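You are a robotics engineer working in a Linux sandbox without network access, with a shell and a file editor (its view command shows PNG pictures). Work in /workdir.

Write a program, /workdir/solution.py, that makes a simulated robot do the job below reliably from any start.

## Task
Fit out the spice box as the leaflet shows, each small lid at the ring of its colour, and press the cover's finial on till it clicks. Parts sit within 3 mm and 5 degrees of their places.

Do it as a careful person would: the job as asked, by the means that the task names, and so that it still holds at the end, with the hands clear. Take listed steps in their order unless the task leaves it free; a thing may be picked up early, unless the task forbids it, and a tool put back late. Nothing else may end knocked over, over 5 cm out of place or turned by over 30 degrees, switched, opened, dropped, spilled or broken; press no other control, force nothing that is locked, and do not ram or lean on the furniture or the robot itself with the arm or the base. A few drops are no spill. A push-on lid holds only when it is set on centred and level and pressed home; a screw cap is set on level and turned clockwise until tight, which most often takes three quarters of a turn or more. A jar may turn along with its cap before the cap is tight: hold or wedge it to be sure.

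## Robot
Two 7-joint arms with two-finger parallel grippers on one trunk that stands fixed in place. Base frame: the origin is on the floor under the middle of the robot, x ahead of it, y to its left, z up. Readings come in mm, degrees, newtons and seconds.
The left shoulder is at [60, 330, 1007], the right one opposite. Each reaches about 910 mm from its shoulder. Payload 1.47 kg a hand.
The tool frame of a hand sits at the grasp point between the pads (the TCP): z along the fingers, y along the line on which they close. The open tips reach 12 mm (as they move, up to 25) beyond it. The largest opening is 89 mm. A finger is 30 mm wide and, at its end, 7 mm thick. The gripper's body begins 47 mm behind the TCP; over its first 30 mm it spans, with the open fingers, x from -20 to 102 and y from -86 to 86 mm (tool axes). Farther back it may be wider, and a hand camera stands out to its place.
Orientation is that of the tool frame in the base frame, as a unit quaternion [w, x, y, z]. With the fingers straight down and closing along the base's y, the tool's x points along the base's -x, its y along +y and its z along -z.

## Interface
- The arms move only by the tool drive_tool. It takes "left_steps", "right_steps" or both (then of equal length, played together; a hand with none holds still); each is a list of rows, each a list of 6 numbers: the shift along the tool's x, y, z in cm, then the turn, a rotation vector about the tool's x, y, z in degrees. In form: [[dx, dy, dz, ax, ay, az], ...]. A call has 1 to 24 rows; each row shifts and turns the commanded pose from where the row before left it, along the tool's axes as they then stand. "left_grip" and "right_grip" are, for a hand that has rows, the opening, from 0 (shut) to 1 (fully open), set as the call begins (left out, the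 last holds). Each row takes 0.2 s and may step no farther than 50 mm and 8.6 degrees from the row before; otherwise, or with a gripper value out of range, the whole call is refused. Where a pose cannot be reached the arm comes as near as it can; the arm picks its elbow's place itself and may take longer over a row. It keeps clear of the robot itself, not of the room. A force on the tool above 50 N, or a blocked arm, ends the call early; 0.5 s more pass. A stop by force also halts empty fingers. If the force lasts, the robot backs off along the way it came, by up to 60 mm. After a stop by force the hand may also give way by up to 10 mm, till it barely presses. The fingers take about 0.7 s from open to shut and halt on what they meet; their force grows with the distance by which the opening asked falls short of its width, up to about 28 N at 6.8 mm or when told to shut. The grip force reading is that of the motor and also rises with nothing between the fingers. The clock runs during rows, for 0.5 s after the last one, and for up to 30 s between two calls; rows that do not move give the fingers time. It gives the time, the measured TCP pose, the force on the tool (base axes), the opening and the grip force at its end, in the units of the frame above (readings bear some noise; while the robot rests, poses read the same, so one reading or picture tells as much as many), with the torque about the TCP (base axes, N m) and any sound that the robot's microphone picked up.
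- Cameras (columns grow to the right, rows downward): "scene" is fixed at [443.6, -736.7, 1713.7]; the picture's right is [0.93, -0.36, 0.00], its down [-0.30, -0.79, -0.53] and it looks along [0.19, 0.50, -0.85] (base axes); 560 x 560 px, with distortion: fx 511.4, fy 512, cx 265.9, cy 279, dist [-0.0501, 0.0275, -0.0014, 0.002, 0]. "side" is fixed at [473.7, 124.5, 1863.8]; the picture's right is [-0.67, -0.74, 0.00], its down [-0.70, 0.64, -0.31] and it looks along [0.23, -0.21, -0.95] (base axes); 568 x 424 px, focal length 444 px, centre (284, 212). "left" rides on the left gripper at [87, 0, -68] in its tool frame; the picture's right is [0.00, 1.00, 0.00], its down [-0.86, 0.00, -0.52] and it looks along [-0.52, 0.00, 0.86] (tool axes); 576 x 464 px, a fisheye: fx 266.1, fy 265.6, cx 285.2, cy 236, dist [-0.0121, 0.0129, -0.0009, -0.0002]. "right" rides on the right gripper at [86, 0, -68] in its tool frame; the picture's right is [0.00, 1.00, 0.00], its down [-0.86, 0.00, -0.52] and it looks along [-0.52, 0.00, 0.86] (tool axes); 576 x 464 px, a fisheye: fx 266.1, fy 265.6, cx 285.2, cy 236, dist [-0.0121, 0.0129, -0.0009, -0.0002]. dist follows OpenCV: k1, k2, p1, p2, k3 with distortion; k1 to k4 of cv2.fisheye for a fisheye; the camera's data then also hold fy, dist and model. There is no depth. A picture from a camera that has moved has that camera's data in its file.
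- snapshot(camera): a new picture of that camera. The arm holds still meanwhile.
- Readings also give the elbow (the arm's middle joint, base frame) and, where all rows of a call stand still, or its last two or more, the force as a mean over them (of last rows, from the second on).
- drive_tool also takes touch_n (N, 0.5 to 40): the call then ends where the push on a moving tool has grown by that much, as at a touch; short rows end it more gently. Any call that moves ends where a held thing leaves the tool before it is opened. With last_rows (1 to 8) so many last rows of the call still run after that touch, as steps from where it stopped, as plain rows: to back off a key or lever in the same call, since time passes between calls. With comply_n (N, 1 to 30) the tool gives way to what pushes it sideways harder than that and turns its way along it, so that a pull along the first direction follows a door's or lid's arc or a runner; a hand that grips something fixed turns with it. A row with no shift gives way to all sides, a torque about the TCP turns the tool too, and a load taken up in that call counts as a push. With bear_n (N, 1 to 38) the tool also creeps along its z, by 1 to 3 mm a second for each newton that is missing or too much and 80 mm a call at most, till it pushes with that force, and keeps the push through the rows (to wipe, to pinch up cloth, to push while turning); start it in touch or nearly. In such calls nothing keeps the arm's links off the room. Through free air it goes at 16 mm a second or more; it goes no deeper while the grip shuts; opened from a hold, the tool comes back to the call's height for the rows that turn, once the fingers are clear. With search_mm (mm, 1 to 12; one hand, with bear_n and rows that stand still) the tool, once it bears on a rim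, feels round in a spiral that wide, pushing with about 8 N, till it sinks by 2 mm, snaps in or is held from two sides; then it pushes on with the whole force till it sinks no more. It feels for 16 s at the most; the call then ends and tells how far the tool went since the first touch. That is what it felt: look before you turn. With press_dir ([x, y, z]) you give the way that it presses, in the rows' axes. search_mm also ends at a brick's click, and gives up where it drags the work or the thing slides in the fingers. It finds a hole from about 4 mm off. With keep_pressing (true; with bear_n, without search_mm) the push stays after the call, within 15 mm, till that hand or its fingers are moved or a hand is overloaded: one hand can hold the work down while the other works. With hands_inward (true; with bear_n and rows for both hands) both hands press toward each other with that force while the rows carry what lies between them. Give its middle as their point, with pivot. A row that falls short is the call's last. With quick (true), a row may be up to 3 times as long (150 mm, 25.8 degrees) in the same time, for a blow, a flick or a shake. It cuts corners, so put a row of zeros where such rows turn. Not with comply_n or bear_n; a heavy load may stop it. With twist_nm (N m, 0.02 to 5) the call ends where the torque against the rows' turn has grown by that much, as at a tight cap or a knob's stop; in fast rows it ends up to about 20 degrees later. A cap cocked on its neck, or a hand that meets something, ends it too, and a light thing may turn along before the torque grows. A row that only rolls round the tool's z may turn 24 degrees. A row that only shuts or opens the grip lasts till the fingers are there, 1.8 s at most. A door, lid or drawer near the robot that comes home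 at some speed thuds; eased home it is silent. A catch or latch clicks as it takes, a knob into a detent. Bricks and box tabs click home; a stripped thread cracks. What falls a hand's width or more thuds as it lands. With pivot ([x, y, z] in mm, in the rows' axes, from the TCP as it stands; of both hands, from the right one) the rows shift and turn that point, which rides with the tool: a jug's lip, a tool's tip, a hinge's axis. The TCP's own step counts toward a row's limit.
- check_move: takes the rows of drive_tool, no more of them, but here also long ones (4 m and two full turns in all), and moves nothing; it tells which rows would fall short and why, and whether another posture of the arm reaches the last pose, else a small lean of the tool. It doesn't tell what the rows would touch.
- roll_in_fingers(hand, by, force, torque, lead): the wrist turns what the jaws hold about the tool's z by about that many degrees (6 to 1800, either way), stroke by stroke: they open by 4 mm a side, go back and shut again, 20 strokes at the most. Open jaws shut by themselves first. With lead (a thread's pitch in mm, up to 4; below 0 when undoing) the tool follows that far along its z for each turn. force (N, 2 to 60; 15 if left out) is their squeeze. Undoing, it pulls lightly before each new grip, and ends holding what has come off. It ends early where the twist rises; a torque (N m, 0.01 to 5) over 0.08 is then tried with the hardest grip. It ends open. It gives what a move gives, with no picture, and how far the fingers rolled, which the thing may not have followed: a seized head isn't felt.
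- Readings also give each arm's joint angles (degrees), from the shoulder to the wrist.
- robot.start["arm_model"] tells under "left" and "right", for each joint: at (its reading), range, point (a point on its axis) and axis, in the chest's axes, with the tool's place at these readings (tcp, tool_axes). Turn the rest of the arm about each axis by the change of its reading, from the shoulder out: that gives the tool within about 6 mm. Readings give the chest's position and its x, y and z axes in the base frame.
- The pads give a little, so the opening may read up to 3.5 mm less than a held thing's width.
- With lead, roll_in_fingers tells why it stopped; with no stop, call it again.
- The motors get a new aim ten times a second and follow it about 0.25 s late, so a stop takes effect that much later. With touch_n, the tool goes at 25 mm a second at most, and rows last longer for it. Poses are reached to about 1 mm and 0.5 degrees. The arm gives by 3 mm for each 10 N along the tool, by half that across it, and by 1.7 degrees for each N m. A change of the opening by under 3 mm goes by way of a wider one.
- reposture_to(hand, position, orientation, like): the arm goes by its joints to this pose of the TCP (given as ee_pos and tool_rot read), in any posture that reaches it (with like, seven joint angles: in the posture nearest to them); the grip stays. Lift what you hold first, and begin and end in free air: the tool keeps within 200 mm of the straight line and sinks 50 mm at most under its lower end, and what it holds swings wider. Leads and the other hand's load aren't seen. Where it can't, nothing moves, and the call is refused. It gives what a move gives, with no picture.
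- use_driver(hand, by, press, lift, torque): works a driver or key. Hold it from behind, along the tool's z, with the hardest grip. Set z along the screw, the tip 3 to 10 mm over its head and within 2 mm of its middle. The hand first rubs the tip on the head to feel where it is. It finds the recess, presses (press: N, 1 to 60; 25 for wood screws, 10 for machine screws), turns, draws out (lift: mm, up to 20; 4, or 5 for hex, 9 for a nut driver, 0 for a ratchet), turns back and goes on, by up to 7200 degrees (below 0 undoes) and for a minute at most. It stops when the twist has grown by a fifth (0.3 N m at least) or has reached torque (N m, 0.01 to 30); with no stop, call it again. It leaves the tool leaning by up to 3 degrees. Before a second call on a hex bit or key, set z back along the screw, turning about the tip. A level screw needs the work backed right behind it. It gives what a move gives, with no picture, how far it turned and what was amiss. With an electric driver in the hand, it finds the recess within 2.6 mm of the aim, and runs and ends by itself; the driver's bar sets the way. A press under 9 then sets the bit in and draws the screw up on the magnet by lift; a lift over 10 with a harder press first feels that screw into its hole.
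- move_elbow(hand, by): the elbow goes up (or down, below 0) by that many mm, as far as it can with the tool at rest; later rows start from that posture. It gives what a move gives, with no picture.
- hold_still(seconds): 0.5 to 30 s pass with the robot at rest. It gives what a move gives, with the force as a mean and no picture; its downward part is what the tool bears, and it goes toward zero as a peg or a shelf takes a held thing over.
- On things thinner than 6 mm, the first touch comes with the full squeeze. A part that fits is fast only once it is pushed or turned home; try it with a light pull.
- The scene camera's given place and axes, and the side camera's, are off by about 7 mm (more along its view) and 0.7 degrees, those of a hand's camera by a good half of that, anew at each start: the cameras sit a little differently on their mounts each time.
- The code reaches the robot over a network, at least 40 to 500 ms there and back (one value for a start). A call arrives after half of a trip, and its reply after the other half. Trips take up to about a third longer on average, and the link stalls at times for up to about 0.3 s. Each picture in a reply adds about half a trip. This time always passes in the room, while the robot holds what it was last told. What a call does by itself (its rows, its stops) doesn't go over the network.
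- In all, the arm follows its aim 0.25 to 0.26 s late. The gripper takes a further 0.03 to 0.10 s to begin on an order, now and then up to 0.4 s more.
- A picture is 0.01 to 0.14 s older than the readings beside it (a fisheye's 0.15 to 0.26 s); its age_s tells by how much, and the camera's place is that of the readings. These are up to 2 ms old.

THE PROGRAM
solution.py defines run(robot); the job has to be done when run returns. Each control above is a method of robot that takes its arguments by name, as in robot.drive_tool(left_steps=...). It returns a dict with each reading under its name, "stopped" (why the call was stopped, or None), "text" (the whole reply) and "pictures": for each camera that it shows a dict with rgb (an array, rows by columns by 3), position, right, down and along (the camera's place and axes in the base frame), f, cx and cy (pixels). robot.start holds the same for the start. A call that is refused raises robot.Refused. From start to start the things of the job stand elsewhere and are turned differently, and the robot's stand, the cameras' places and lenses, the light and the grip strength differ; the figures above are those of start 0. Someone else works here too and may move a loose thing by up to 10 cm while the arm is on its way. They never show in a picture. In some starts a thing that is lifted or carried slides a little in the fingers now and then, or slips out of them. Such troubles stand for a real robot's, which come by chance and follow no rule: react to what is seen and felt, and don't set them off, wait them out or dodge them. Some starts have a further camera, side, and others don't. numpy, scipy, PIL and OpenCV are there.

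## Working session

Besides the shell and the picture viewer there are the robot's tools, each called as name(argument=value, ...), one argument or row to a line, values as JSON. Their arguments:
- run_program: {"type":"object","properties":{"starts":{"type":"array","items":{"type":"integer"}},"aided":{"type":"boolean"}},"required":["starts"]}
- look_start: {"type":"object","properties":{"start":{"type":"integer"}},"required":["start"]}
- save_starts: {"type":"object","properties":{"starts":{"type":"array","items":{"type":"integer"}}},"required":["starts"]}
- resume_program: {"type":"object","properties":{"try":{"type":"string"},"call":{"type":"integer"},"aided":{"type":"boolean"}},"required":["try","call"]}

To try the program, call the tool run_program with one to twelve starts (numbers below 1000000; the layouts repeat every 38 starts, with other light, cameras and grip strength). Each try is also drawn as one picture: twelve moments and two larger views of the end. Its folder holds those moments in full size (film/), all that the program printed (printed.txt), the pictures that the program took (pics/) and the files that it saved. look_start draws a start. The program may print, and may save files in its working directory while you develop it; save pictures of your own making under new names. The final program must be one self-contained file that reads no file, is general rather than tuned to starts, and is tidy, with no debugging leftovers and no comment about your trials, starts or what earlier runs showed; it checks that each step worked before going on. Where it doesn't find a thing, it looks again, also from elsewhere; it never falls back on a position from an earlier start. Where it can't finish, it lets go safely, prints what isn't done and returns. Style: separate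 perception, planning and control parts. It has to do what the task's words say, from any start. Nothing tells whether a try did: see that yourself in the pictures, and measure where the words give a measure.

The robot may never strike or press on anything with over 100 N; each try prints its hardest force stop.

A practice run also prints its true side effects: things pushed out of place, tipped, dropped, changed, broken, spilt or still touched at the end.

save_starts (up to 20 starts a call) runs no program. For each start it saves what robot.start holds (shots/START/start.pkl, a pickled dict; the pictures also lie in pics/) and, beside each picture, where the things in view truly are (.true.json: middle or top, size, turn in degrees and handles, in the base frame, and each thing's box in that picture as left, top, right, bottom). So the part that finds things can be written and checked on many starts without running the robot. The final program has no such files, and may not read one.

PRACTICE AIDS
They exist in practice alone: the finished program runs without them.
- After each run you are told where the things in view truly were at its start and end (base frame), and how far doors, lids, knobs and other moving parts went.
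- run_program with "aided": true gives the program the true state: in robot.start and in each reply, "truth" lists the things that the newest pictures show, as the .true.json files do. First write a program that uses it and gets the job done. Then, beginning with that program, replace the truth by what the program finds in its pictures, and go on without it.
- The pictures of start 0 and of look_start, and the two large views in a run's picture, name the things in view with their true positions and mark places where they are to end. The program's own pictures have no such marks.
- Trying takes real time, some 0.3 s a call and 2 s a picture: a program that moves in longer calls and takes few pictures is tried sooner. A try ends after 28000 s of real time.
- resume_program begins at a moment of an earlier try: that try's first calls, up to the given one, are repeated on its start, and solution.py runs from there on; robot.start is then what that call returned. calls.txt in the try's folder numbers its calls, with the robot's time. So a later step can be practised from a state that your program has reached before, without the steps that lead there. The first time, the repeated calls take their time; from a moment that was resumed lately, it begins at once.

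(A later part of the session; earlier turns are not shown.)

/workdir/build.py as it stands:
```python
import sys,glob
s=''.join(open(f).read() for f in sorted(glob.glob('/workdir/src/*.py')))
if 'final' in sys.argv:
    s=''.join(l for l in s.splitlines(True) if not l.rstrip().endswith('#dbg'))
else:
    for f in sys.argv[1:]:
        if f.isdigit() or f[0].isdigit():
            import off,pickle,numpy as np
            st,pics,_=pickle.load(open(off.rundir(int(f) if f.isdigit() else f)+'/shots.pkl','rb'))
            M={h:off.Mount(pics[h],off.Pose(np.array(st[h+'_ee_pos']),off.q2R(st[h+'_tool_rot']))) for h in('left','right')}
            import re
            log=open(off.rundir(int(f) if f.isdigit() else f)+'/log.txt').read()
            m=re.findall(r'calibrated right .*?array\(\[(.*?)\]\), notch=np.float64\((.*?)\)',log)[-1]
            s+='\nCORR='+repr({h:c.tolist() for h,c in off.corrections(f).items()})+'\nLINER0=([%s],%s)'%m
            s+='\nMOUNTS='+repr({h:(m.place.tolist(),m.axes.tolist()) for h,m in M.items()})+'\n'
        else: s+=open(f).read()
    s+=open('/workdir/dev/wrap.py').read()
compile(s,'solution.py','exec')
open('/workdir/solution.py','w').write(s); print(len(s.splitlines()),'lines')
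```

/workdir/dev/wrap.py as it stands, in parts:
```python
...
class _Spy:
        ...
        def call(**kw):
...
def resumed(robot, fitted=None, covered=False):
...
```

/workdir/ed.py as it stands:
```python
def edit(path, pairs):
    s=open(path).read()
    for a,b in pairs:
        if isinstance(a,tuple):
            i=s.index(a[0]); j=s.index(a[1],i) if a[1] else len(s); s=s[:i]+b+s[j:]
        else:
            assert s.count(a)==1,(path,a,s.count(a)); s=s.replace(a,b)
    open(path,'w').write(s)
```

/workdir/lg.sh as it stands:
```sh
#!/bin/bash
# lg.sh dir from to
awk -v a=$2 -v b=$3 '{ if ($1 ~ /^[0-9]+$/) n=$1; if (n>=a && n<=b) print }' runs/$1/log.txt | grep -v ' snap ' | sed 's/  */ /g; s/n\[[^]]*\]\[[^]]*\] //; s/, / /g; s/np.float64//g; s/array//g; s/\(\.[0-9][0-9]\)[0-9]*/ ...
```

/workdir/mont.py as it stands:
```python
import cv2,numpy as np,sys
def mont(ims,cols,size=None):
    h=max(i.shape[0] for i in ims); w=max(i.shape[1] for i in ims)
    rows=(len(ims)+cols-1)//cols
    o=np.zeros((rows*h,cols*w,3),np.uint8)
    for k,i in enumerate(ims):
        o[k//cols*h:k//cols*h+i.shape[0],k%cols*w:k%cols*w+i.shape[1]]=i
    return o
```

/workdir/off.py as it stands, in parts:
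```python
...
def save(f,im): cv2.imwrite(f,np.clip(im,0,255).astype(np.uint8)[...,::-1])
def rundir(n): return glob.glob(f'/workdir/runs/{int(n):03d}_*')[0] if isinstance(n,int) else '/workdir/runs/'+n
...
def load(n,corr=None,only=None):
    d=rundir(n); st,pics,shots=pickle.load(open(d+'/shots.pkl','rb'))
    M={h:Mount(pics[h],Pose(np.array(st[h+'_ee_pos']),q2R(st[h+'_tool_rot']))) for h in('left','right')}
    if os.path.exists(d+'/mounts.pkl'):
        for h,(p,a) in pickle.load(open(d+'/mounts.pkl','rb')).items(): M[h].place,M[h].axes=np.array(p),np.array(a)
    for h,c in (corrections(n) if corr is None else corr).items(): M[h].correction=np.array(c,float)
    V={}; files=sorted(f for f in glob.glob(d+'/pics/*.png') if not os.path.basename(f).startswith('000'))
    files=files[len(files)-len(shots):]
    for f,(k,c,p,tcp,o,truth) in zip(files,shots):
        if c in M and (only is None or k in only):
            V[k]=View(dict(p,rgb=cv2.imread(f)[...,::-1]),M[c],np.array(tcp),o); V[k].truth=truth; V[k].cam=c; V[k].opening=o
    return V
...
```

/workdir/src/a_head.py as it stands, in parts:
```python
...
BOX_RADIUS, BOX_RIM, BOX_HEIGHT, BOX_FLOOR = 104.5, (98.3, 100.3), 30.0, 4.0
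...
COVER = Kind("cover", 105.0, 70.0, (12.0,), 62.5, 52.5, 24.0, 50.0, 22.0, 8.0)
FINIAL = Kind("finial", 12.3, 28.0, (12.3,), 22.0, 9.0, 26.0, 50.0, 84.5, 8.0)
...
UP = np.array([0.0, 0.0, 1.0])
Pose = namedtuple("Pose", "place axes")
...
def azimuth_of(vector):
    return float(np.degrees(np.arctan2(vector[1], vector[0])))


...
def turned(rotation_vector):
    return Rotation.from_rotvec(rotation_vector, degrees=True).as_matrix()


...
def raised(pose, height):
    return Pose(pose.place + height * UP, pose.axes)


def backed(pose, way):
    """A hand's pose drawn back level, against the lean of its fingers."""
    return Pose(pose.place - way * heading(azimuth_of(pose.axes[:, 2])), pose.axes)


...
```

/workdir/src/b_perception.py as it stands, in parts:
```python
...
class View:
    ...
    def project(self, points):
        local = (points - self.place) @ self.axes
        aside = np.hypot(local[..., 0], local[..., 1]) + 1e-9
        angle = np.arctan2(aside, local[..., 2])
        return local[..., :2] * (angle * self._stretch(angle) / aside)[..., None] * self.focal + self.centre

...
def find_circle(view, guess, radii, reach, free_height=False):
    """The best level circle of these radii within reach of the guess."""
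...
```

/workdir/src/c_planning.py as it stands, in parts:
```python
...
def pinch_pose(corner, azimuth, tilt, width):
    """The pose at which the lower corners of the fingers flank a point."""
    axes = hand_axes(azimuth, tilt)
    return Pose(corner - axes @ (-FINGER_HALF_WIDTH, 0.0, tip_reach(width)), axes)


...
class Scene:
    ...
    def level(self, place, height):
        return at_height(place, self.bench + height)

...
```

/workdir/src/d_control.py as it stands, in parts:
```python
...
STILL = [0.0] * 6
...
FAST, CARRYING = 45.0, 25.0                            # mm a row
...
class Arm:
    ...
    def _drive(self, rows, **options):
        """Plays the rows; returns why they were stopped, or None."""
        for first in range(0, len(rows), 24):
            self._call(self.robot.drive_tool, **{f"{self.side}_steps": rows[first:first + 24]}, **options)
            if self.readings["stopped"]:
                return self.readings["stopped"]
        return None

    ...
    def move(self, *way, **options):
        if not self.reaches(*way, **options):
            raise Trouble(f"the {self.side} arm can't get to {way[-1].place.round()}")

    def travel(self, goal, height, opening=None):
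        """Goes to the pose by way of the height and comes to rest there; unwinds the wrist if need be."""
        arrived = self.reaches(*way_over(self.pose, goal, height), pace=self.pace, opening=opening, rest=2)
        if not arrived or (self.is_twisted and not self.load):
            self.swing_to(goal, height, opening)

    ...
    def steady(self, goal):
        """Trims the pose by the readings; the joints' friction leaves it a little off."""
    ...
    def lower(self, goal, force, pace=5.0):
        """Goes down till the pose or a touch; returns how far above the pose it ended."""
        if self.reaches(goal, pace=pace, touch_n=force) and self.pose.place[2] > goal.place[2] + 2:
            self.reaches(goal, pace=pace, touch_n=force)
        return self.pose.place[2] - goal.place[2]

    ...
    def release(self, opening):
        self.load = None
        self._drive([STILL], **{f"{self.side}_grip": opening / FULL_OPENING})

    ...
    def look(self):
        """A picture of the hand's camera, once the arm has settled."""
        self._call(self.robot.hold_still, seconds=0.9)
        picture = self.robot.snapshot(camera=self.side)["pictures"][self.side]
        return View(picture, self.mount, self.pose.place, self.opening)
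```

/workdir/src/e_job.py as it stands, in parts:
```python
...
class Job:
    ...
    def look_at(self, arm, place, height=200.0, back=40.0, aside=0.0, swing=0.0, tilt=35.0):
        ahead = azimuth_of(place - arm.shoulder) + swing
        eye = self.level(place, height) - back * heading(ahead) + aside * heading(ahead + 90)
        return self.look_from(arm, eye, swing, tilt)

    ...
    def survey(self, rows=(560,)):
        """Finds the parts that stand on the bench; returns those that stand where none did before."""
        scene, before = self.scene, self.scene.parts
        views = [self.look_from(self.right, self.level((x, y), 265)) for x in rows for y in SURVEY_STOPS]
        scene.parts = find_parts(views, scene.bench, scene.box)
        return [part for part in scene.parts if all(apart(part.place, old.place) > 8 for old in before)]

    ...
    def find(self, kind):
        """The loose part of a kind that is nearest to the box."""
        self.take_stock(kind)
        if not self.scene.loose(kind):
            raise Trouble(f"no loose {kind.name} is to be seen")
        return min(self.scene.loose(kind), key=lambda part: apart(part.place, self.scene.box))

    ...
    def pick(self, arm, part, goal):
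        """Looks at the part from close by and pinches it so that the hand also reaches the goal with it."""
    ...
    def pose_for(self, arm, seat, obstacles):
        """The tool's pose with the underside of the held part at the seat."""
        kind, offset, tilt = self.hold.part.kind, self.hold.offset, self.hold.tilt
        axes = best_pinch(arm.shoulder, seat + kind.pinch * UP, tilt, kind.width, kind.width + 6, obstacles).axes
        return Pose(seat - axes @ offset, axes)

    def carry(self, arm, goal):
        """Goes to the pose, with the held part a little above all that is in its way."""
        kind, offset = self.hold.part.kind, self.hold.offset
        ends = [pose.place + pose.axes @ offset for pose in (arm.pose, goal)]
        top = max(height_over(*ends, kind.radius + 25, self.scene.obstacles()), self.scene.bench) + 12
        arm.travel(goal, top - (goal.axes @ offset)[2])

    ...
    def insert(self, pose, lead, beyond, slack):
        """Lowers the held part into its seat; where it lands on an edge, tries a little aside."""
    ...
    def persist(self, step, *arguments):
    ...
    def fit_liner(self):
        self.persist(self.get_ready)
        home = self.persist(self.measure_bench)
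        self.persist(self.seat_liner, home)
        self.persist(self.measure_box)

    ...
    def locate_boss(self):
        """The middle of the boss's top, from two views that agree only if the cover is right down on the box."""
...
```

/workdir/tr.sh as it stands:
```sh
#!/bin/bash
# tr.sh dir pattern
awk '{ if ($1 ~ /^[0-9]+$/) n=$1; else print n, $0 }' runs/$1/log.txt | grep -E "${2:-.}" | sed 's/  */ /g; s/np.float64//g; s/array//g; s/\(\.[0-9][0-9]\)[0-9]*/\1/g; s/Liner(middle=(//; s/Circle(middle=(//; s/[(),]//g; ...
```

```bash
cd /workdir && cat > t16.py <<'E'
import re,glob,collections,numpy as np,sys
S=collections.defaultdict(list)
for f in sorted(glob.glob('runs/019*/log.txt')+glob.glob('runs/02[4-9]*/log.txt')+glob.glob('runs/03*/log.txt')):
    kind=None; seq=[]
    for l in list(open(f))+['# pick end']:
        m=re.search(r'# pick (\w+)',l)
        if m:
            if seq: S[kind].append((f[5:-8],seq))
            kind=m.group(1); seq=[]
        m=re.search(r'# gap ([-\d.]+)',l)
        if m: seq.append(round(float(m.group(1)),1))
for k,v in S.items():
    one=[s[0] for _,s in v if len(s)==1]
    print(k,len(v),np.percentile(one,[0,5,50,95,100]),sorted(one)[-8:]); print([x for x in v if len(x[1])>1])
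E
python3 t16.py; ./lg.sh 026_start6 667 775 200 | grep -E '#|lid' | grep -v part | cut -c1-150 | tail -32
```

```text
cup 136 [-2.8   -1.435  0.     0.97   2.3  ] [0.9, 0.9, 1.1, 1.4, 1.5, 1.5, 1.8, 2.3]
[('019_start1', [9.1, 0.5]), ('019_start1', [9.8, -0.2]), ('019_start2', [8.5, 0.3]), ('019_start28', [6.1, -0.4]), ('019_start4', [10.4, 0.3]), ('019_start5', [8.8, 9.4, 9.3, 1.1]), ('024_start28', [9.3, -0.5]), ('024_start3', [8.9, -0.5]), ('024_start4', [9.1, 0.0]), ('024_start4', [9.2, -0.2]), ('024_start5', [8.4, 8.8, -0.1]), ('024_start5', [9.1, 0.2]), ('026_start10', [9.5, -0.5]), ('026_start10', [9.7, 0.3]), ('026_start12', [8.9, 0.2]), ('026_start13', [9.0, -1.0]), ('026_start13', [9.3, 0.2]), ('026_start13', [9.0, -0.5]), ('026_start6', [8.9, 0.4]), ('026_start9', [9.2, -0.8]), ('026_start9', [9.4, -0.5]), ('026_start9', [8.8, -0.5])]
lid 120 [-0.7 -0.4 -0.1  0.3  1.4] [0.3, 0.3, 0.3, 0.4, 0.5, 1.2, 1.3, 1.4]
[('026_start13', [2.9, 2.9, 3.0, 2.9, 3.1, 3.0]), ('026_start6', [11.1, 11.5, 10.8, 11.1, 10.9, 11.1]), ('026_start7', [3.2, 3.0, 3.1, 3.1, 3.4, 3.1]), ('026_start7', [4.9, 5.0, 4.8, 4.6, 4.8, 4.8]), ('026_start7', [2.6, 2.2])]
cover 13 [-0.3  -0.18  0.1   1.06  1.3 ] [-0.0, 0.1, 0.1, 0.1, 0.2, 0.4, 0.9, 1.3]
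[]
 # DROP lid [ 645.3 -288.1 846.4] 0.1
 # hole 0 4 [0.2 0.58 0.81]
 # hole 1 4 [0.28 0.44 0.81]
 # hole 2 4 [0.41 0.57 0.81]
 # hole 3 4 [ 0.36 0.91 -0.4 ]
 # hole 4 4 [0.26 0.4 0.65]
 # hole 5 4 [0.18 0.45 0.75]
 # hole 6 4 [0.26 0.51 0.78]
 # hole 7 4 [0.42 0.47 0.8 ]
 # strays lid ((0.84) ([ 661. -342. 753.]) 2 -72) ((0.45) ([ 671. -329. 755.]) 127 -158) ((0.39) ([ 667. -338. 759.]) 110 179) ((0.38) ([ 671. -345. 7
 # pick lid Circle(middle=([ 658.81 -337.39 748.35]) score=0.83) [0.81 0.61 8. ] 38 -0.74
 # fit lid 3 15.69 Liner(middle=([ 769.49 -149.63 760.35]) notch=(0.22) score=0.80) target 0.81 [-0.37 0.03 20. ]
 # gap -0.09 [ 0.47 0.08 -0.09]
 # hole 3 1 [0.51 0.48 0.84]
 # hole 0 4 [0.16 0.61 0.79]
 # hole 1 4 [0.27 0.42 0.81]
 # hole 2 4 [0.39 0.5 0.8 ]
 # hole 3 4 [0.35 0.55 0.81]
 # hole 4 4 [0.25 0.43 0.63]
 # hole 5 4 [0.16 0.52 0.75]
 # hole 6 4 [0.26 0.55 0.78]
 # hole 7 4 [0.39 0.44 0.8 ]
 # rim Circle(middle=([ 769.48 -149.97 770.35]) score=0.76) Liner(middle=([ 769.46 -149.79 760.35]) notch=(0.17) score=0.79)
 # pick cover Circle(middle=([ 829.93 -457.93 802.85]) score=0.62) [-0.07 -1.93 62.5 ] 38 -9.28
 # DROP cover [ 803.2 -339.7 892.8] 0.0
```

```bash
cd /workdir && ./lg.sh 026_start6 594 666 150 | grep -v -E '# part| l 1 |^6[01][0-9] ' | grep -E '#|touch|grip.: 0\.[0-9]' | head -40; cat > t17.py <<'E'
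from off import *
import sys
# t17 run out call... : crops round a place
run,x,y,z,half=sys.argv[1],*map(float,sys.argv[2:6]); ks=[int(k) for k in sys.argv[6:]]
d=rundir(run); allk=[s[0] for s in pickle.load(open(d+'/shots.pkl','rb'))[2]]
ks=[min(k2 for k2 in allk if k2>=k) for k in ks]
V=load(run,only=ks); ims=[]
for k in ks:
    v=V[k]; p=v.project(np.array([x,y,z])); r=half*266/np.linalg.norm(v.place-(x,y,z))
    M=np.array([[r/160,0,p[0]-r],[0,r/160,p[1]-r]])
    im=cv2.warpAffine(v.image,M,(320,320),flags=cv2.WARP_INVERSE_MAP|cv2.INTER_CUBIC)
    im=np.ascontiguousarray(np.clip(im*1.3,0,255).astype(np.uint8)); cv2.putText(im,str(k),(4,16),0,0.55,(255,255,0),1); ims.append(im)
save('v/c.png',mont(ims,4))
E
python3 t17.py 026_start6 727 -203 785 55 625 628 631 634 637 760 763 766
```

```text
 # fit lid 4 10.81 Liner(middle=([ 770.18 -148.97 760.35]) notch=(0.71) score=0.83) target 0.84 [-0.58 -0.79 20. ]
596 971.9 r 2 {'grip': 0.32} [725.7 -203.2 827.3] F [0.0 0.4 0.4] o 28.0 0.1 [ 0 36 5 107 -48 -2 42] 
597 973.0 r 1 {'grip': 0.0} [725.8 -203.5 827.4] F [-0.6 -0.4 0.5] o 13.8 27.6 [ 0 36 5 107 -48 -2 42] 
 # DROP lid [ 725.8 -203.5 827.4] 13.8
 # gap 11.1 [-0.07 -0.37 11.1 ]
 # gap 11.5 [-0.57 -0.37 11.5 ]
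 # gap 10.8 [ 1.33 -0.07 10.8 ]
 # gap 11.1 [-0.17 0.23 11.1 ]
 # gap 10.9 [ 0.23 0.63 10.9 ]
620 998.7 r 5 {'touch_n': 5} [724.6 -204.5 827.1] F [0.1 1.7 2.1] o 13.3 28.1 [ 0 36 5 107 -48 -2 40] row 2 (right hand): the force on the tool change
 # gap 11.1 [ 0.13 -0.27 11.1 ]
 # TROUBLE fit_next the lid does not go home 998.7
 # hole 0 4 [0.16 0.62 0.8 ]
 # hole 1 4 [0.3 0.46 0.81]
 # hole 2 4 [0.4 0.53 0.81]
 # hole 3 4 [ 0.36 0.91 -0.39]
 # hole 4 4 [0.26 0.44 0.62]
 # hole 5 4 [0.16 0.52 0.75]
 # hole 6 4 [0.24 0.48 0.78]
 # hole 7 4 [0.41 0.52 0.8 ]
659 1060.5 r 7 {'grip': 0.45} [602.6 -466.6 822.6] F [-0.3 -0.2 -0.8] o 39.8 0.0 [ -7 21 -11 138 -18 -17 18] 
 # pick lid Circle(middle=([ 646.34 -478.13 748.35]) score=0.86) [ 0.34 -0.13 8. ] 38 -14.15
663 1065.6 r 6 {'touch_n': 4} [643.2 -479.6 782.5] F [0.7 1.0 0.7] o 39.8 0.0 [-10 33 -9 127 -18 -19 18] 
664 1066.9 r 1 {'grip': 0.0} [643.1 -479.5 782.5] F [0.2 -1.2 -0.1] o 13.8 28.2 [-10 33 -9 127 -18 -19 18] 
666 1071.5 r 2 {'grip': 0.31} [645.5 -287.7 846.6] F [-0.5 0.9 0.6] o 28.0 0.1 [ 6 20 -6 132 -18 -11 16] 
```

View /workdir/v/c.png

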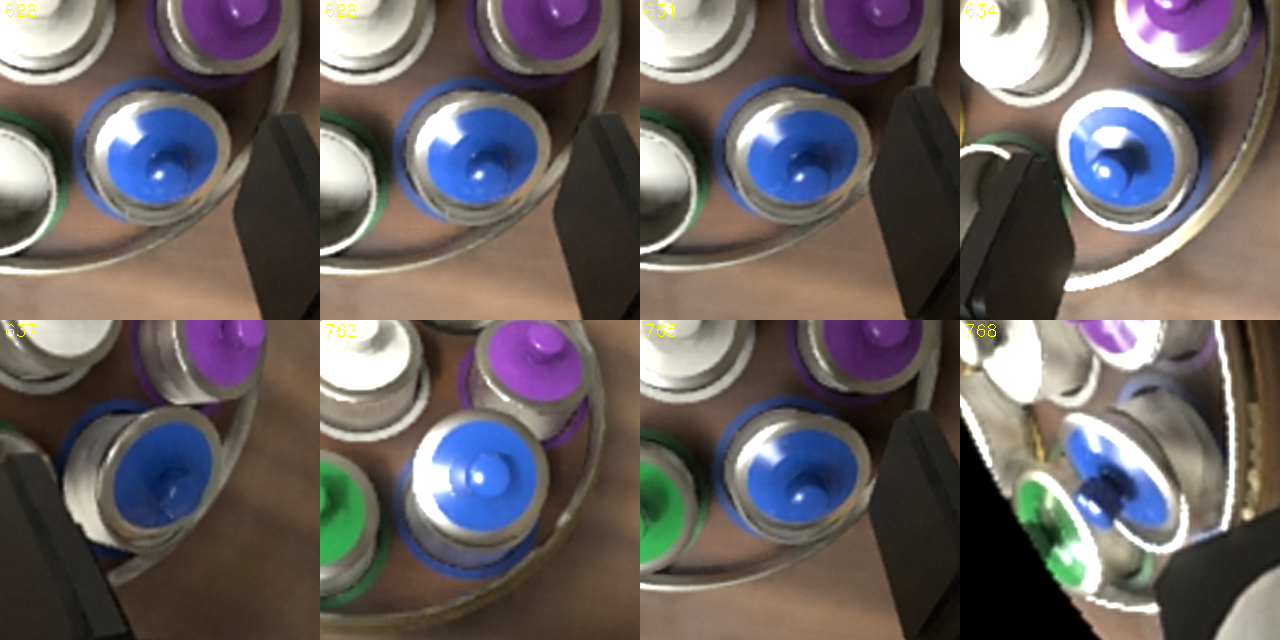

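```bash
cd /workdir && ./lg.sh 026_start7 1613 1660 175 | grep -v -E '# part| l 1 ' | grep -E '#|touch|grip.: 0\.[0-9]' | head -40; python3 t17.py 026_start7 622 -3 755 30 1604 1607 1610 1615 && cp v/c.png v/c1.png; python3 t17.py 026_start7 766 -152 835 40 1620 1655 1658 1661 && cp v/c.png v/c2.png;  python3 t17.py 026_start13 807 -150 830 45 1088 1091 1096 1099; python3 -c "
import cv2,numpy as np
cv2.imwrite('v/c.png',np.vstack([cv2.imread('v/'+f) for f in ('c1.png','c2.png','c.png')]))"
```

```text
 # strays finial ((0.73) ([622. -3. 755.]) 7 12) ((0.69) ([623. -3. 754.]) 19 -156) ((0.64) ([622. -3. 755.]) 25 -82) ((0.56) ([622. -3. 751.]) 170 1)
1614 3142.7 r 10 {'grip': 0.56} [581.4 -26.5 819.2] F [-0.9 -0.3 0.3] o 49.6 0.0 [ 34 27 -9 127 -26 -14 24] 
 # pick finial Circle(middle=([622.32 -4.19 761.43]) score=0.75) [ 2.32 -0.19 22. ] 38 30.18
1618 3150.9 r 7 {'touch_n': 4} [620.3 -7.0 778.0] F [-0.3 0.8 0.5] o 50.0 0.2 [ 32 38 -7 116 -25 -14 24] 
1619 3152.6 r 1 {'grip': 0.0} [620.1 -6.7 778.2] F [0.3 0.9 -0.3] o 27.1 28.0 [ 32 38 -7 116 -25 -14 24] 
 # boss Circle(middle=([ 771.09 -150.12 823.93]) score=0.86)
1626 3171.4 r 11 {'touch_n': 12} [769.6 -150.7 863.2] F [-1.6 -0.3 2.2] o 27.1 27.9 [ 6 40 7 96 -19 7 14] row 9 (right hand): the force on the tool changed by as much as was a
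 # finial gap 0.5 0.83 False
1632 3184.5 r 8 {'touch_n': 16} [768.8 -149.2 862.0] F [0.5 -0.8 1.2] o 27.1 27.6 [ 7 39 6 96 -19 7 15] row 7 (right hand): the force on the tool changed by as much as was ask
 # finial gap -0.7 0.83 False
1636 3193.9 r 8 {'touch_n': 16} [770.4 -151.0 862.6] F [0.6 -0.3 0.4] o 27.1 28.7 [ 7 40 7 96 -19 7 14] row 6 (right hand): the force on the tool changed by as much as was ask
 # finial gap -0.1 0.83 False
1642 3207.2 r 8 {'touch_n': 16} [767.0 -150.8 862.4] F [-0.3 -0.4 1.2] o 27.1 27.7 [ 7 39 6 97 -19 6 14] row 8 (right hand): the force on the tool changed by as much as was as
 # finial gap -0.3 0.83 False
1647 3218.3 r 7 {'touch_n': 16} [768.8 -149.2 862.1] F [0.5 -0.2 0.3] o 27.1 28.2 [ 7 40 7 96 -19 7 14] row 6 (right hand): the force on the tool changed by as much as was ask
 # finial gap -0.6 0.83 False
1652 3229.8 r 8 {'touch_n': 20} [767.7 -151.1 861.8] F [-7.2 1.3 15.1] o 27.1 27.6 [ 7 39 7 97 -19 6 14] 
 # finial gap -0.9 0.83 False
 # TROUBLE press_finial the finial does not click 3229.8
1658 3248.0 r 5 {'touch_n': 3} [620.8 -6.0 777.8] F [-0.5 -0.2 -0.9] o 27.1 28.0 [ 32 39 -6 116 -24 -14 24] row 5 (right hand): the force on the tool changed by as much as was
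1659 3249.8 r 1 {'grip': 0.56} [620.8 -6.0 777.8] F [0.3 -0.2 0.0] o 49.8 0.1 [ 32 39 -6 116 -24 -14 24] 
```

View /workdir/v/c.png

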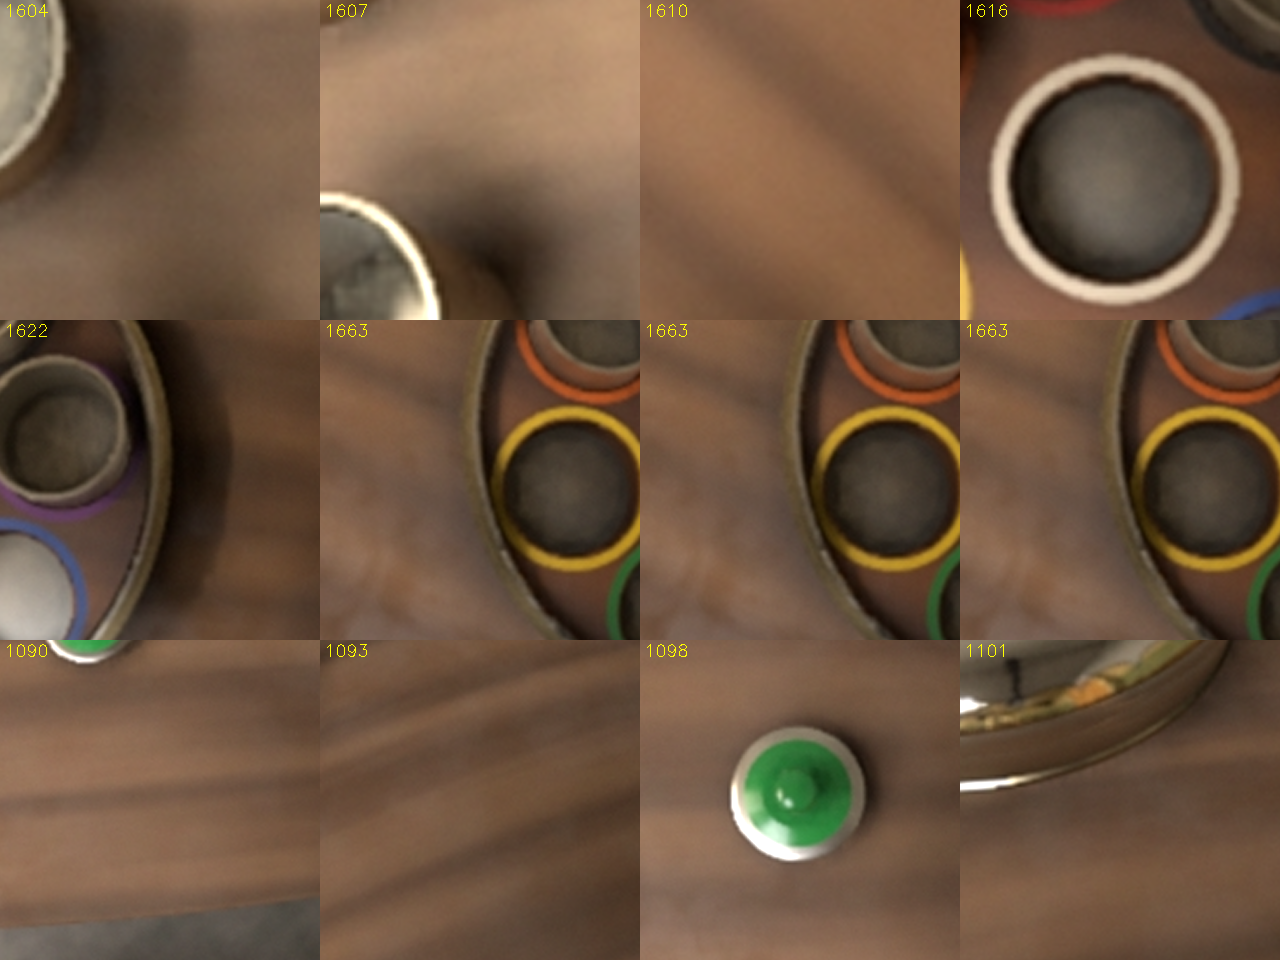

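```bash
cd /workdir && ls runs/026_start13/pics | wc -l; ls runs/026_start13/pics | head -12 | tr '\n' ' '; ls runs/026_start13/pics | tail -6 | tr '\n' ' '; grep -c snap runs/026_start13/log.txt; ls runs/026_start13/pics | grep -c '^1...[_]'
```

```text
566
000_left.json 000_left.png 000_right.json 000_right.png 000_scene.json 000_scene.png 000_side.json 000_side.png 009_left.json 009_left.png 013_left.json 013_left.png 988_right.json 988_right.png 996_right.json 996_right.png 999_right.json 999_right.png 279
102
```

```bash
cd /workdir && python3 - <<'E'
from ed import edit
edit('off.py',[("files=sorted(f for f in glob.glob(d+'/pics/*.png') if not os.path.basename(f).startswith('000'))","files=sorted((f for f in glob.glob(d+'/pics/*.png') if not os.path.basename(f).startswith('000')),key=lambda f:int(os.path.basename(f).split('_')[0]))")])
E
python3 t17.py 026_start7 622 -3 755 30 1604 1607 1610 1615 && cp v/c.png v/c1.png; python3 t17.py 026_start7 770 -150 835 40 1620 1663 1667 1702 && cp v/c.png v/c2.png;  python3 t17.py 026_start13 807 -150 830 45 1088 1091 1096 1099; python3 -c "
import cv2,numpy as np
cv2.imwrite('v/c.png',np.vstack([cv2.imread('v/'+f) for f in ('c1.png','c2.png','c.png')]))"
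```

```text
(no output)
```

View /workdir/v/c.png

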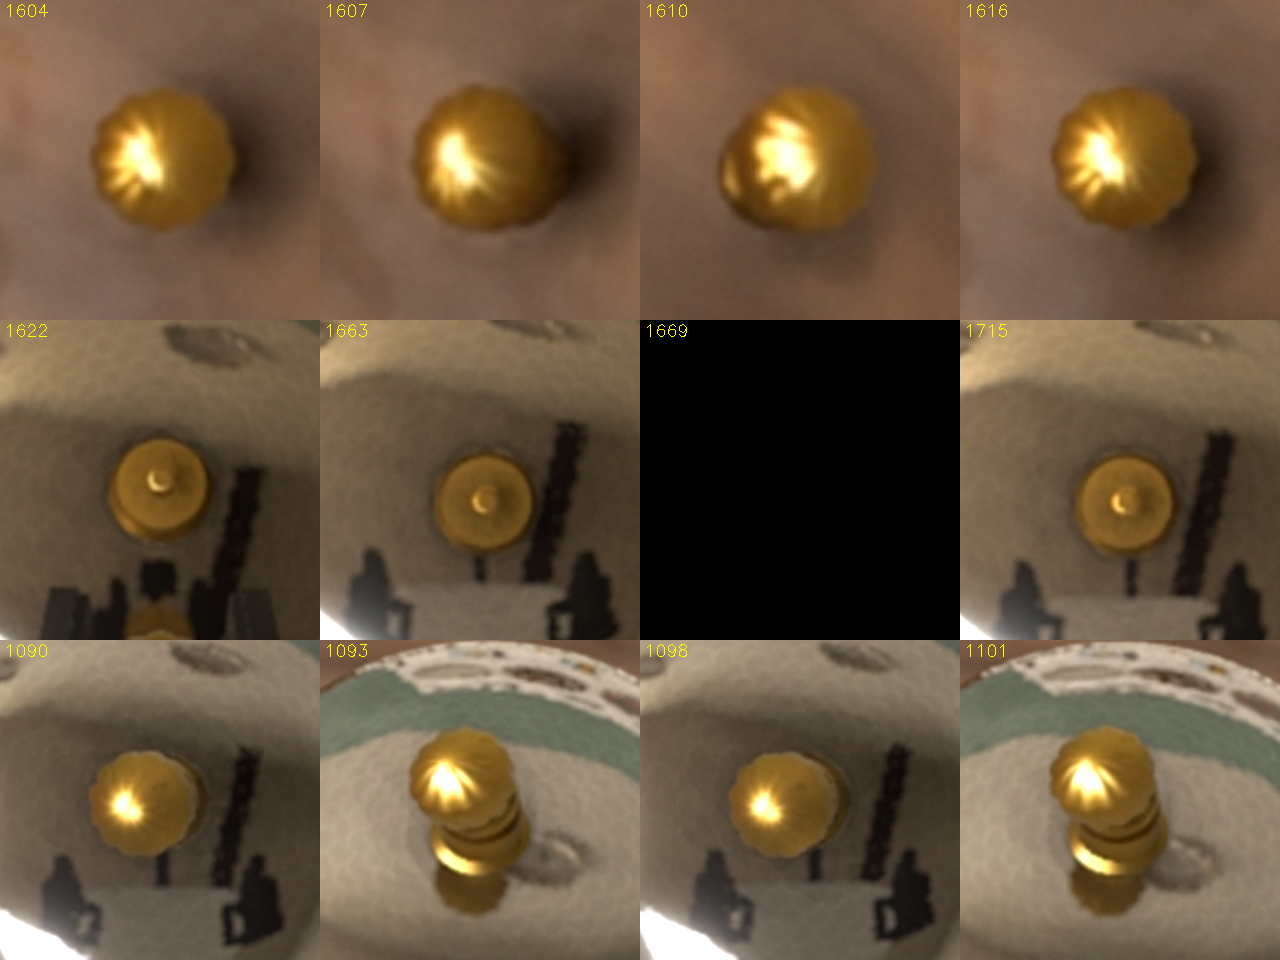

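```bash
cd /workdir && for r in runs/019_start{1,2,4} runs/024_start{3,4,5} runs/026_start{6,8,9,10,11}; do echo -n "${r:5} "; grep -B1 'finial gap' $r/log.txt | grep -v '^--' | sed -E "s/^[0-9]+ [0-9.]+ r ([0-9]+) \{'touch_n': ([0-9]+)\} \[[^]]*\] n(\[[^]]*\])(\[[^]]*\]) F (\[[^]]*\]) o ([0-9.]+) ([0-9.]+) .*(row [0-9]+).*/\1 rows \2N F\5 o \6 g \7 \8/" | tr '\n' ' ' | cut -c1-260; echo; done; ./tr.sh 026_start11 'pick finial|strays finial' 120 | tail -3
```

```text
019_start1 10 rows 12N F[0.2, 0.7, 0.5] o 26.5 g 28.0 row 7    # finial gap -0.9 snap 

019_start2 11 rows 12N F[-0.3, -0.4, -1.8] o 26.8 g 27.8 row 9    # finial gap -0.61 snap 

019_start4 10 rows 12N F[-0.2, -0.4, 0.8] o 26.3 g 27.8 row 9    # finial gap -0.7 snap 

024_start3 11 rows 12N F[0.0, -1.0, 0.7] o 26.7 g 23.6 row 11    # finial gap -0.39 snap 1.1 False 

024_start4 11 rows 12N F[-1.9, 0.4, 1.4] o 26.2 g 28.4 row 10    # finial gap -0.4 snap 1.0 False 

024_start5 10 rows 12N F[0.4, 0.2, 1.6] o 26.7 g 27.9 row 8    # finial gap -0.7  0.4 False 8 rows 16N F[-0.5, -0.3, 0.3] o 26.7 g 27.9 row 8    # finial gap -2.1 snap 0.4 False 

026_start6 11 rows 12N F[0.4, -1.2, 0.5] o 26.7 g 27.9 row 10    # finial gap -0.5 snap 0.74 False 

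026_start8 11 rows 12N F[0.6, -0.8, -0.5] o 26.7 g 27.6 row 10    # finial gap -0.31 snap 0.73 False 

026_start9 11 rows 12N F[-0.2, -0.9, -0.4] o 26.2 g 21.6 row 9    # finial gap 1.5 snap 0.8 False 

026_start10 10 rows 12N F[-0.9, 1.9, 0.7] o 26.4 g 24.1 row 9    # finial gap -0.48 snap 0.68 False 

026_start11 11 rows 12N F[-1.9, -2.2, 0.5] o 26.5 g 27.8 row 9    # finial gap 2.12 snap 0.81 False 

2353 strays finial 0.67 [626. -185. 752.] 88 1 0.48 [625. -186. 756.] 27 -161 0.47 [629. -187. 755.] 57 147 0.46 [625. -
2396 strays finial 0.72 [602. -192. 753.] 2 107 0.59 [602. -192. 755.] 25 -26 0.58 [603. -191. 756.] 35 -140 0.58 [603. 
2399 pick finial [601.76 -192.56 762.02] score=0.72 [0.76 -0.56 22.] 38 14.31
```

```bash
cd /workdir && cat > dev/x9.py <<'E'


def to_finial(job):
    arm, scene = job.right, job.scene
    job.fit_liner()
    job.survey(); job.stocked = COVER
    seat = job.level(scene.box, COVER.seat)
    def cover():
        job.pick(arm, job.find(COVER), seat)
        pose = job.pose_for(arm, seat, [])
        job.carry(arm, raised(pose, 40))
        job.insert(pose, COVER.lead + 4, 4.0, 2.5)
        arm.release(COVER.opening)
        arm.move(raised(arm.pose, 50))
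    job.persist(cover)
    scene.covered = True; job.stocked = FINIAL
    scene.box = job.level(job.locate_boss(), BOX_HEIGHT)
    finial, seat = job.find(FINIAL), job.level(scene.box, FINIAL.seat)
    job.pick(arm, finial, seat)
    pose = job.pose_for(arm, seat, [])
    job.carry(arm, backed(raised(pose, 22), 50))
    boss = find_circle(arm.look(), seat, COVER.mark, 8)
    pose = Pose(boss.middle - pose.axes @ job.hold.offset, pose.axes)
    arm.move(raised(pose, 22), raised(pose, 13), pace=CARRYING)
    arm.steady(raised(pose, 13))
    print("boss", boss.middle, "pose", pose.place, "calls", arm.robot.n)
    return pose, boss.middle


def run(robot):
    job = Job(robot); arm = job.right
    pose, boss = to_finial(job)
    print("gap", arm.lower(raised(pose, -6), 3, 3) - 6)
    arm.heard = ""
    for force in (5, 8, 11, 14, 17, 20, 24, 28, 33):
        arm._drive([STILL] * 6, bear_n=force, press_dir=(arm.pose.axes.T @ -UP).tolist())
        print(force, arm.readings["right_mean force"], arm.pose.place - pose.place, arm.heard)
        if "snap" in arm.heard: break
    arm.release(50)
    job.look_at(arm, boss, 220, 160, 0, 0, 65)
E
python3 build.py dev/x9.py
```

```text
1851 lines
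```

run_program(
  starts=[7,5,13],
  aided=true,
)

```text
start 7: the program ran to its end; ended at 239 s after 145 calls; force stops 0; side effects: none; picture: runs/027_start7/film.png
truly, at the start (base frame, mm): spice box middle [770.0, -150.0, 755.0], turned -90.0 degrees; wooden liner middle [805.0, 124.0, 748.0], turned -65.0 degrees; spice cup middle [588.0, 286.0, 758.0], turned -96.0 degrees; white cup lid middle [651.0, -391.0, 753.0], turned -95.0 degrees; spice cup middle [588.0, 180.0, 758.0], turned -105.0 degrees; red cup lid middle [587.0, -474.0, 753.0], turned -89.0 degrees; spice cup middle [599.0, 111.0, 758.0], turned -89.0 degrees; orange cup lid middle [673.0, -542.0, 753.0], turned -95.0 degrees; spice cup middle [591.0, -19.0, 758.0], turned -74.0 degrees; yellow cup lid middle [589.0, -314.0, 753.0], turned -76.0 degrees; spice cup middle [680.0, 293.0, 758.0], turned -106.0 degrees; green cup lid middle [666.0, -474.0, 753.0], turned -89.0 degrees; spice cup middle [662.0, 158.0, 758.0], turned -90.0 degrees; blue cup lid middle [583.0, -561.0, 753.0], turned -63.0 degrees; spice cup middle [662.0, 78.0, 758.0], turned -90.0 degrees; purple cup lid middle [581.0, -407.0, 753.0], turned -92.0 degrees
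truly, at the end (base frame, mm): spice box middle [770.0, -150.0, 755.0], turned -90.0 degrees; wooden liner middle [769.0, -150.0, 752.0], turned -89.0 degrees; spice cup middle [588.0, 286.0, 758.0], turned -96.0 degrees; white cup lid middle [651.0, -391.0, 753.0], turned -95.0 degrees; spice cup middle [588.0, 180.0, 758.0], turned -105.0 degrees; red cup lid middle [587.0, -474.0, 753.0], turned -89.0 degrees; spice cup middle [599.0, 111.0, 758.0], turned -89.0 degrees; orange cup lid middle [673.0, -542.0, 753.0], turned -95.0 degrees; spice cup middle [591.0, -19.0, 758.0], turned -74.0 degrees; yellow cup lid middle [589.0, -314.0, 753.0], turned -76.0 degrees; spice cup middle [680.0, 293.0, 758.0], turned -106.0 degrees; green cup lid middle [666.0, -474.0, 753.0], turned -89.0 degrees; spice cup middle [662.0, 158.0, 758.0], turned -90.0 degrees; blue cup lid middle [583.0, -561.0, 753.0], turned -63.0 degrees; spice cup middle [662.0, 78.0, 758.0], turned -90.0 degrees; purple cup lid middle [581.0, -407.0, 753.0], turned -92.0 degrees
boss [ 770.12 -150.81  825.2 ] pose [ 765.76 -151.91  864.64] calls 138
gap 4.563986902147917
5 [-1.26, 0.25, 2.51] [ 0.54 -0.19  0.26] 
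8 [-4.78, -0.91, 6.61] [ 0.24  0.11 -0.54] snap
real 290 cpu 33 clock 238.6 calls 145

start 5: the program ran to its end; ended at 281 s after 185 calls; force stops 0; side effects: none; picture: runs/027_start5/film.png
truly, at the start (base frame, mm): spice box middle [770.0, -153.0, 755.0], turned -91.0 degrees; wooden liner middle [805.0, 124.0, 748.0], turned -65.0 degrees; spice cup middle [567.0, 237.0, 758.0], turned -75.0 degrees; white cup lid middle [669.0, -369.0, 753.0], turned -99.0 degrees; spice cup middle [588.0, 162.0, 758.0], turned -104.0 degrees; red cup lid middle [583.0, -466.0, 753.0], turned -58.0 degrees; spice cup middle [585.0, 86.0, 758.0], turned -95.0 degrees; orange cup lid middle [710.0, -589.0, 753.0], turned -84.0 degrees; spice cup middle [588.0, 15.0, 758.0], turned -100.0 degrees; yellow cup lid middle [591.0, -252.0, 753.0], turned -56.0 degrees; spice cup middle [644.0, 246.0, 758.0], turned -70.0 degrees; green cup lid middle [666.0, -486.0, 753.0], turned -105.0 degrees; spice cup middle [662.0, 158.0, 758.0], turned -90.0 degrees; blue cup lid middle [637.0, -569.0, 753.0], turned -77.0 degrees; spice cup middle [657.0, 73.0, 758.0], turned -86.0 degrees; purple cup lid middle [577.0, -353.0, 753.0], turned -70.0 degrees
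truly, at the end (base frame, mm): spice box middle [770.0, -153.0, 755.0], turned -91.0 degrees; wooden liner middle [770.0, -154.0, 752.0], turned -90.0 degrees; spice cup middle [567.0, 237.0, 758.0], turned -75.0 degrees; white cup lid middle [669.0, -369.0, 753.0], turned -99.0 degrees; spice cup middle [588.0, 162.0, 758.0], turned -104.0 degrees; red cup lid middle [583.0, -466.0, 753.0], turned -58.0 degrees; spice cup middle [585.0, 86.0, 758.0], turned -95.0 degrees; orange cup lid middle [710.0, -589.0, 753.0], turned -84.0 degrees; spice cup middle [588.0, 15.0, 758.0], turned -100.0 degrees; yellow cup lid middle [591.0, -252.0, 753.0], turned -56.0 degrees; spice cup middle [644.0, 246.0, 758.0], turned -70.0 degrees; green cup lid middle [666.0, -486.0, 753.0], turned -105.0 degrees; spice cup middle [662.0, 158.0, 758.0], turned -90.0 degrees; blue cup lid middle [637.0, -569.0, 753.0], turned -77.0 degrees; spice cup middle [657.0, 73.0, 758.0], turned -86.0 degrees; purple cup lid middle [577.0, -353.0, 753.0], turned -70.0 degrees
boss [ 769.92 -152.49  824.94] pose [ 767.83 -153.01  859.1 ] calls 179
gap 6.100669539679075
5 [-1.67, -0.3, 2.86] [-0.43 -0.99 -0.2 ] snap
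real 352 cpu 38 clock 280.5 calls 185

start 13: the program ran to its end; ended at 224 s after 138 calls; force stops 0; side effects: none; picture: runs/027_start13/film.png
truly, at the start (base frame, mm): spice box middle [807.0, -150.0, 755.0], turned -89.0 degrees; wooden liner middle [857.0, 130.0, 748.0], turned -73.0 degrees; spice cup middle [606.0, 306.0, 758.0], turned -74.0 degrees; white cup lid middle [665.0, -379.0, 753.0], turned -89.0 degrees; spice cup middle [581.0, 164.0, 758.0], turned -95.0 degrees; red cup lid middle [591.0, -462.0, 753.0], turned -84.0 degrees; spice cup middle [568.0, 93.0, 758.0], turned -96.0 degrees; orange cup lid middle [657.0, -565.0, 753.0], turned -64.0 degrees; spice cup middle [583.0, -80.0, 758.0], turned -123.0 degrees; yellow cup lid middle [584.0, -287.0, 753.0], turned -80.0 degrees; spice cup middle [628.0, 231.0, 758.0], turned -91.0 degrees; green cup lid middle [670.0, -446.0, 753.0], turned -91.0 degrees; spice cup middle [688.0, 154.0, 758.0], turned -95.0 degrees; blue cup lid middle [569.0, -566.0, 753.0], turned -82.0 degrees; spice cup middle [567.0, 16.0, 758.0], turned -78.0 degrees; purple cup lid middle [588.0, -356.0, 753.0], turned -91.0 degrees
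truly, at the end (base frame, mm): spice box middle [807.0, -150.0, 755.0], turned -88.0 degrees; wooden liner middle [806.0, -149.0, 752.0], turned -88.0 degrees; spice cup middle [606.0, 306.0, 758.0], turned -74.0 degrees; white cup lid middle [665.0, -379.0, 753.0], turned -89.0 degrees; spice cup middle [581.0, 164.0, 758.0], turned -95.0 degrees; red cup lid middle [591.0, -462.0, 753.0], turned -84.0 degrees; spice cup middle [568.0, 93.0, 758.0], turned -96.0 degrees; orange cup lid middle [657.0, -565.0, 753.0], turned -64.0 degrees; spice cup middle [583.0, -80.0, 758.0], turned -123.0 degrees; yellow cup lid middle [584.0, -287.0, 753.0], turned -80.0 degrees; spice cup middle [628.0, 231.0, 758.0], turned -91.0 degrees; green cup lid middle [670.0, -446.0, 753.0], turned -91.0 degrees; spice cup middle [688.0, 154.0, 758.0], turned -95.0 degrees; blue cup lid middle [569.0, -566.0, 753.0], turned -82.0 degrees; spice cup middle [567.0, 16.0, 758.0], turned -78.0 degrees; purple cup lid middle [588.0, -356.0, 753.0], turned -91.0 degrees
boss [ 807.6  -149.46  824.57] pose [ 803.11 -150.54  864.58] calls 132
gap 0.8191057264101573
5 [-1.36, -0.53, 3.14] [-0.01  0.04 -0.48] snap
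real 280 cpu 33 clock 223.4 calls 138
```

```bash
cd /workdir && cat > dev/x10.py <<'E'


def bear(arm, forces, ref):
    for force in forces:
        arm._drive([STILL] * 6, bear_n=force, press_dir=(arm.pose.axes.T @ -UP).tolist())
        print(force, arm.readings["right_mean force"], arm.pose.place - ref, arm.heard)
        if "snap" in arm.heard: return True
    return False


def run(robot):
    job = resumed(robot, covered=True); arm = job.right
    boss = np.array([770.12, -150.81, 825.2])
    pose = Pose(np.array([765.76, -151.91, 864.64]), arm.pose.axes)
    arm.load = 26.5
    R = turned(9 * pose.axes[:, 1])
    bad = Pose(boss + 6 * UP + R @ (pose.place - boss - 6 * UP), R @ pose.axes)
    arm.move(raised(bad, 13), pace=5); arm.steady(raised(bad, 13))
    print("gap", arm.lower(raised(bad, -6), 3, 3) - 6)
    if not bear(arm, (5, 10, 16), bad.place):
        arm.release(50)
        arm.move(raised(arm.pose, 45))
        job.look_at(arm, boss, 220, 160, 0, 0, 65)
        top = pinch_pose(boss + 28 * UP, azimuth_of(pose.axes[:, 2]), 38, 0)
        job.travel(arm, raised(top, 15), 0.0, 60); arm.steady(raised(top, 8))
        print("top gap", arm.lower(raised(top, -5), 2, 2) - 5)
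        bear(arm, (5, 10, 16), top.place)
        arm.move(raised(arm.pose, 45))
    arm.release(50)
    job.look_at(arm, boss, 220, 160, 0, 0, 65)
E
python3 build.py 027_start7 dev/x10.py; grep -n '^13[6-9] ' runs/027_start7/calls.txt
```

```text
1845 lines
136:136 225.8 s drive_tool
137:137 226.7 s drive_tool
138:138 227.7 s drive_tool
139:139 229.4 s drive_tool
```

resume_program(
  try="027_start7",
  call=138,
  aided=true,
)

```text
start 7: the program ran to its end; ended at 241 s after 13 calls; force stops 0; side effects: none; picture: runs/028_start7/film.png
truly, at the start (base frame, mm): spice box middle [770.0, -150.0, 755.0], turned -90.0 degrees; wooden liner middle [805.0, 124.0, 748.0], turned -65.0 degrees; spice cup middle [588.0, 286.0, 758.0], turned -96.0 degrees; white cup lid middle [651.0, -391.0, 753.0], turned -95.0 degrees; spice cup middle [588.0, 180.0, 758.0], turned -105.0 degrees; red cup lid middle [587.0, -474.0, 753.0], turned -89.0 degrees; spice cup middle [599.0, 111.0, 758.0], turned -89.0 degrees; orange cup lid middle [673.0, -542.0, 753.0], turned -95.0 degrees; spice cup middle [591.0, -19.0, 758.0], turned -74.0 degrees; yellow cup lid middle [589.0, -314.0, 753.0], turned -76.0 degrees; spice cup middle [680.0, 293.0, 758.0], turned -106.0 degrees; green cup lid middle [666.0, -474.0, 753.0], turned -89.0 degrees; spice cup middle [662.0, 158.0, 758.0], turned -90.0 degrees; blue cup lid middle [583.0, -561.0, 753.0], turned -63.0 degrees; spice cup middle [662.0, 78.0, 758.0], turned -90.0 degrees; purple cup lid middle [581.0, -407.0, 753.0], turned -92.0 degrees
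truly, at the end (base frame, mm): spice box middle [770.0, -150.0, 755.0], turned -90.0 degrees; wooden liner middle [769.0, -150.0, 752.0], turned -89.0 degrees; spice cup middle [588.0, 286.0, 758.0], turned -96.0 degrees; white cup lid middle [651.0, -391.0, 753.0], turned -95.0 degrees; spice cup middle [588.0, 180.0, 758.0], turned -105.0 degrees; red cup lid middle [587.0, -474.0, 753.0], turned -89.0 degrees; spice cup middle [599.0, 111.0, 758.0], turned -89.0 degrees; orange cup lid middle [673.0, -542.0, 753.0], turned -95.0 degrees; spice cup middle [591.0, -19.0, 758.0], turned -74.0 degrees; yellow cup lid middle [589.0, -314.0, 753.0], turned -76.0 degrees; spice cup middle [680.0, 293.0, 758.0], turned -106.0 degrees; green cup lid middle [666.0, -474.0, 753.0], turned -89.0 degrees; spice cup middle [662.0, 158.0, 758.0], turned -90.0 degrees; blue cup lid middle [583.0, -561.0, 753.0], turned -63.0 degrees; spice cup middle [662.0, 78.0, 758.0], turned -90.0 degrees; purple cup lid middle [581.0, -407.0, 753.0], turned -92.0 degrees
gap 6.075120946539414
5 [-1.3, -0.02, 1.7] [-0.74 -0.22  0.38] 
10 [-2.29, -0.33, 6.66] [ 0.86  0.28 -1.12] snap
real 28 cpu 1 clock 241.3 calls 13
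```

```bash
cd /workdir && ls runs | tail -4 && python3 - <<'E'
from ed import edit
edit('dev/x10.py',[("    if not bear(arm, (5, 10, 16), bad.place):\n","    if True:\n")])
E
python3 build.py 027_start7 dev/x10.py
```

```text
027_start13
027_start5
027_start7
028_start7
1845 lines
```

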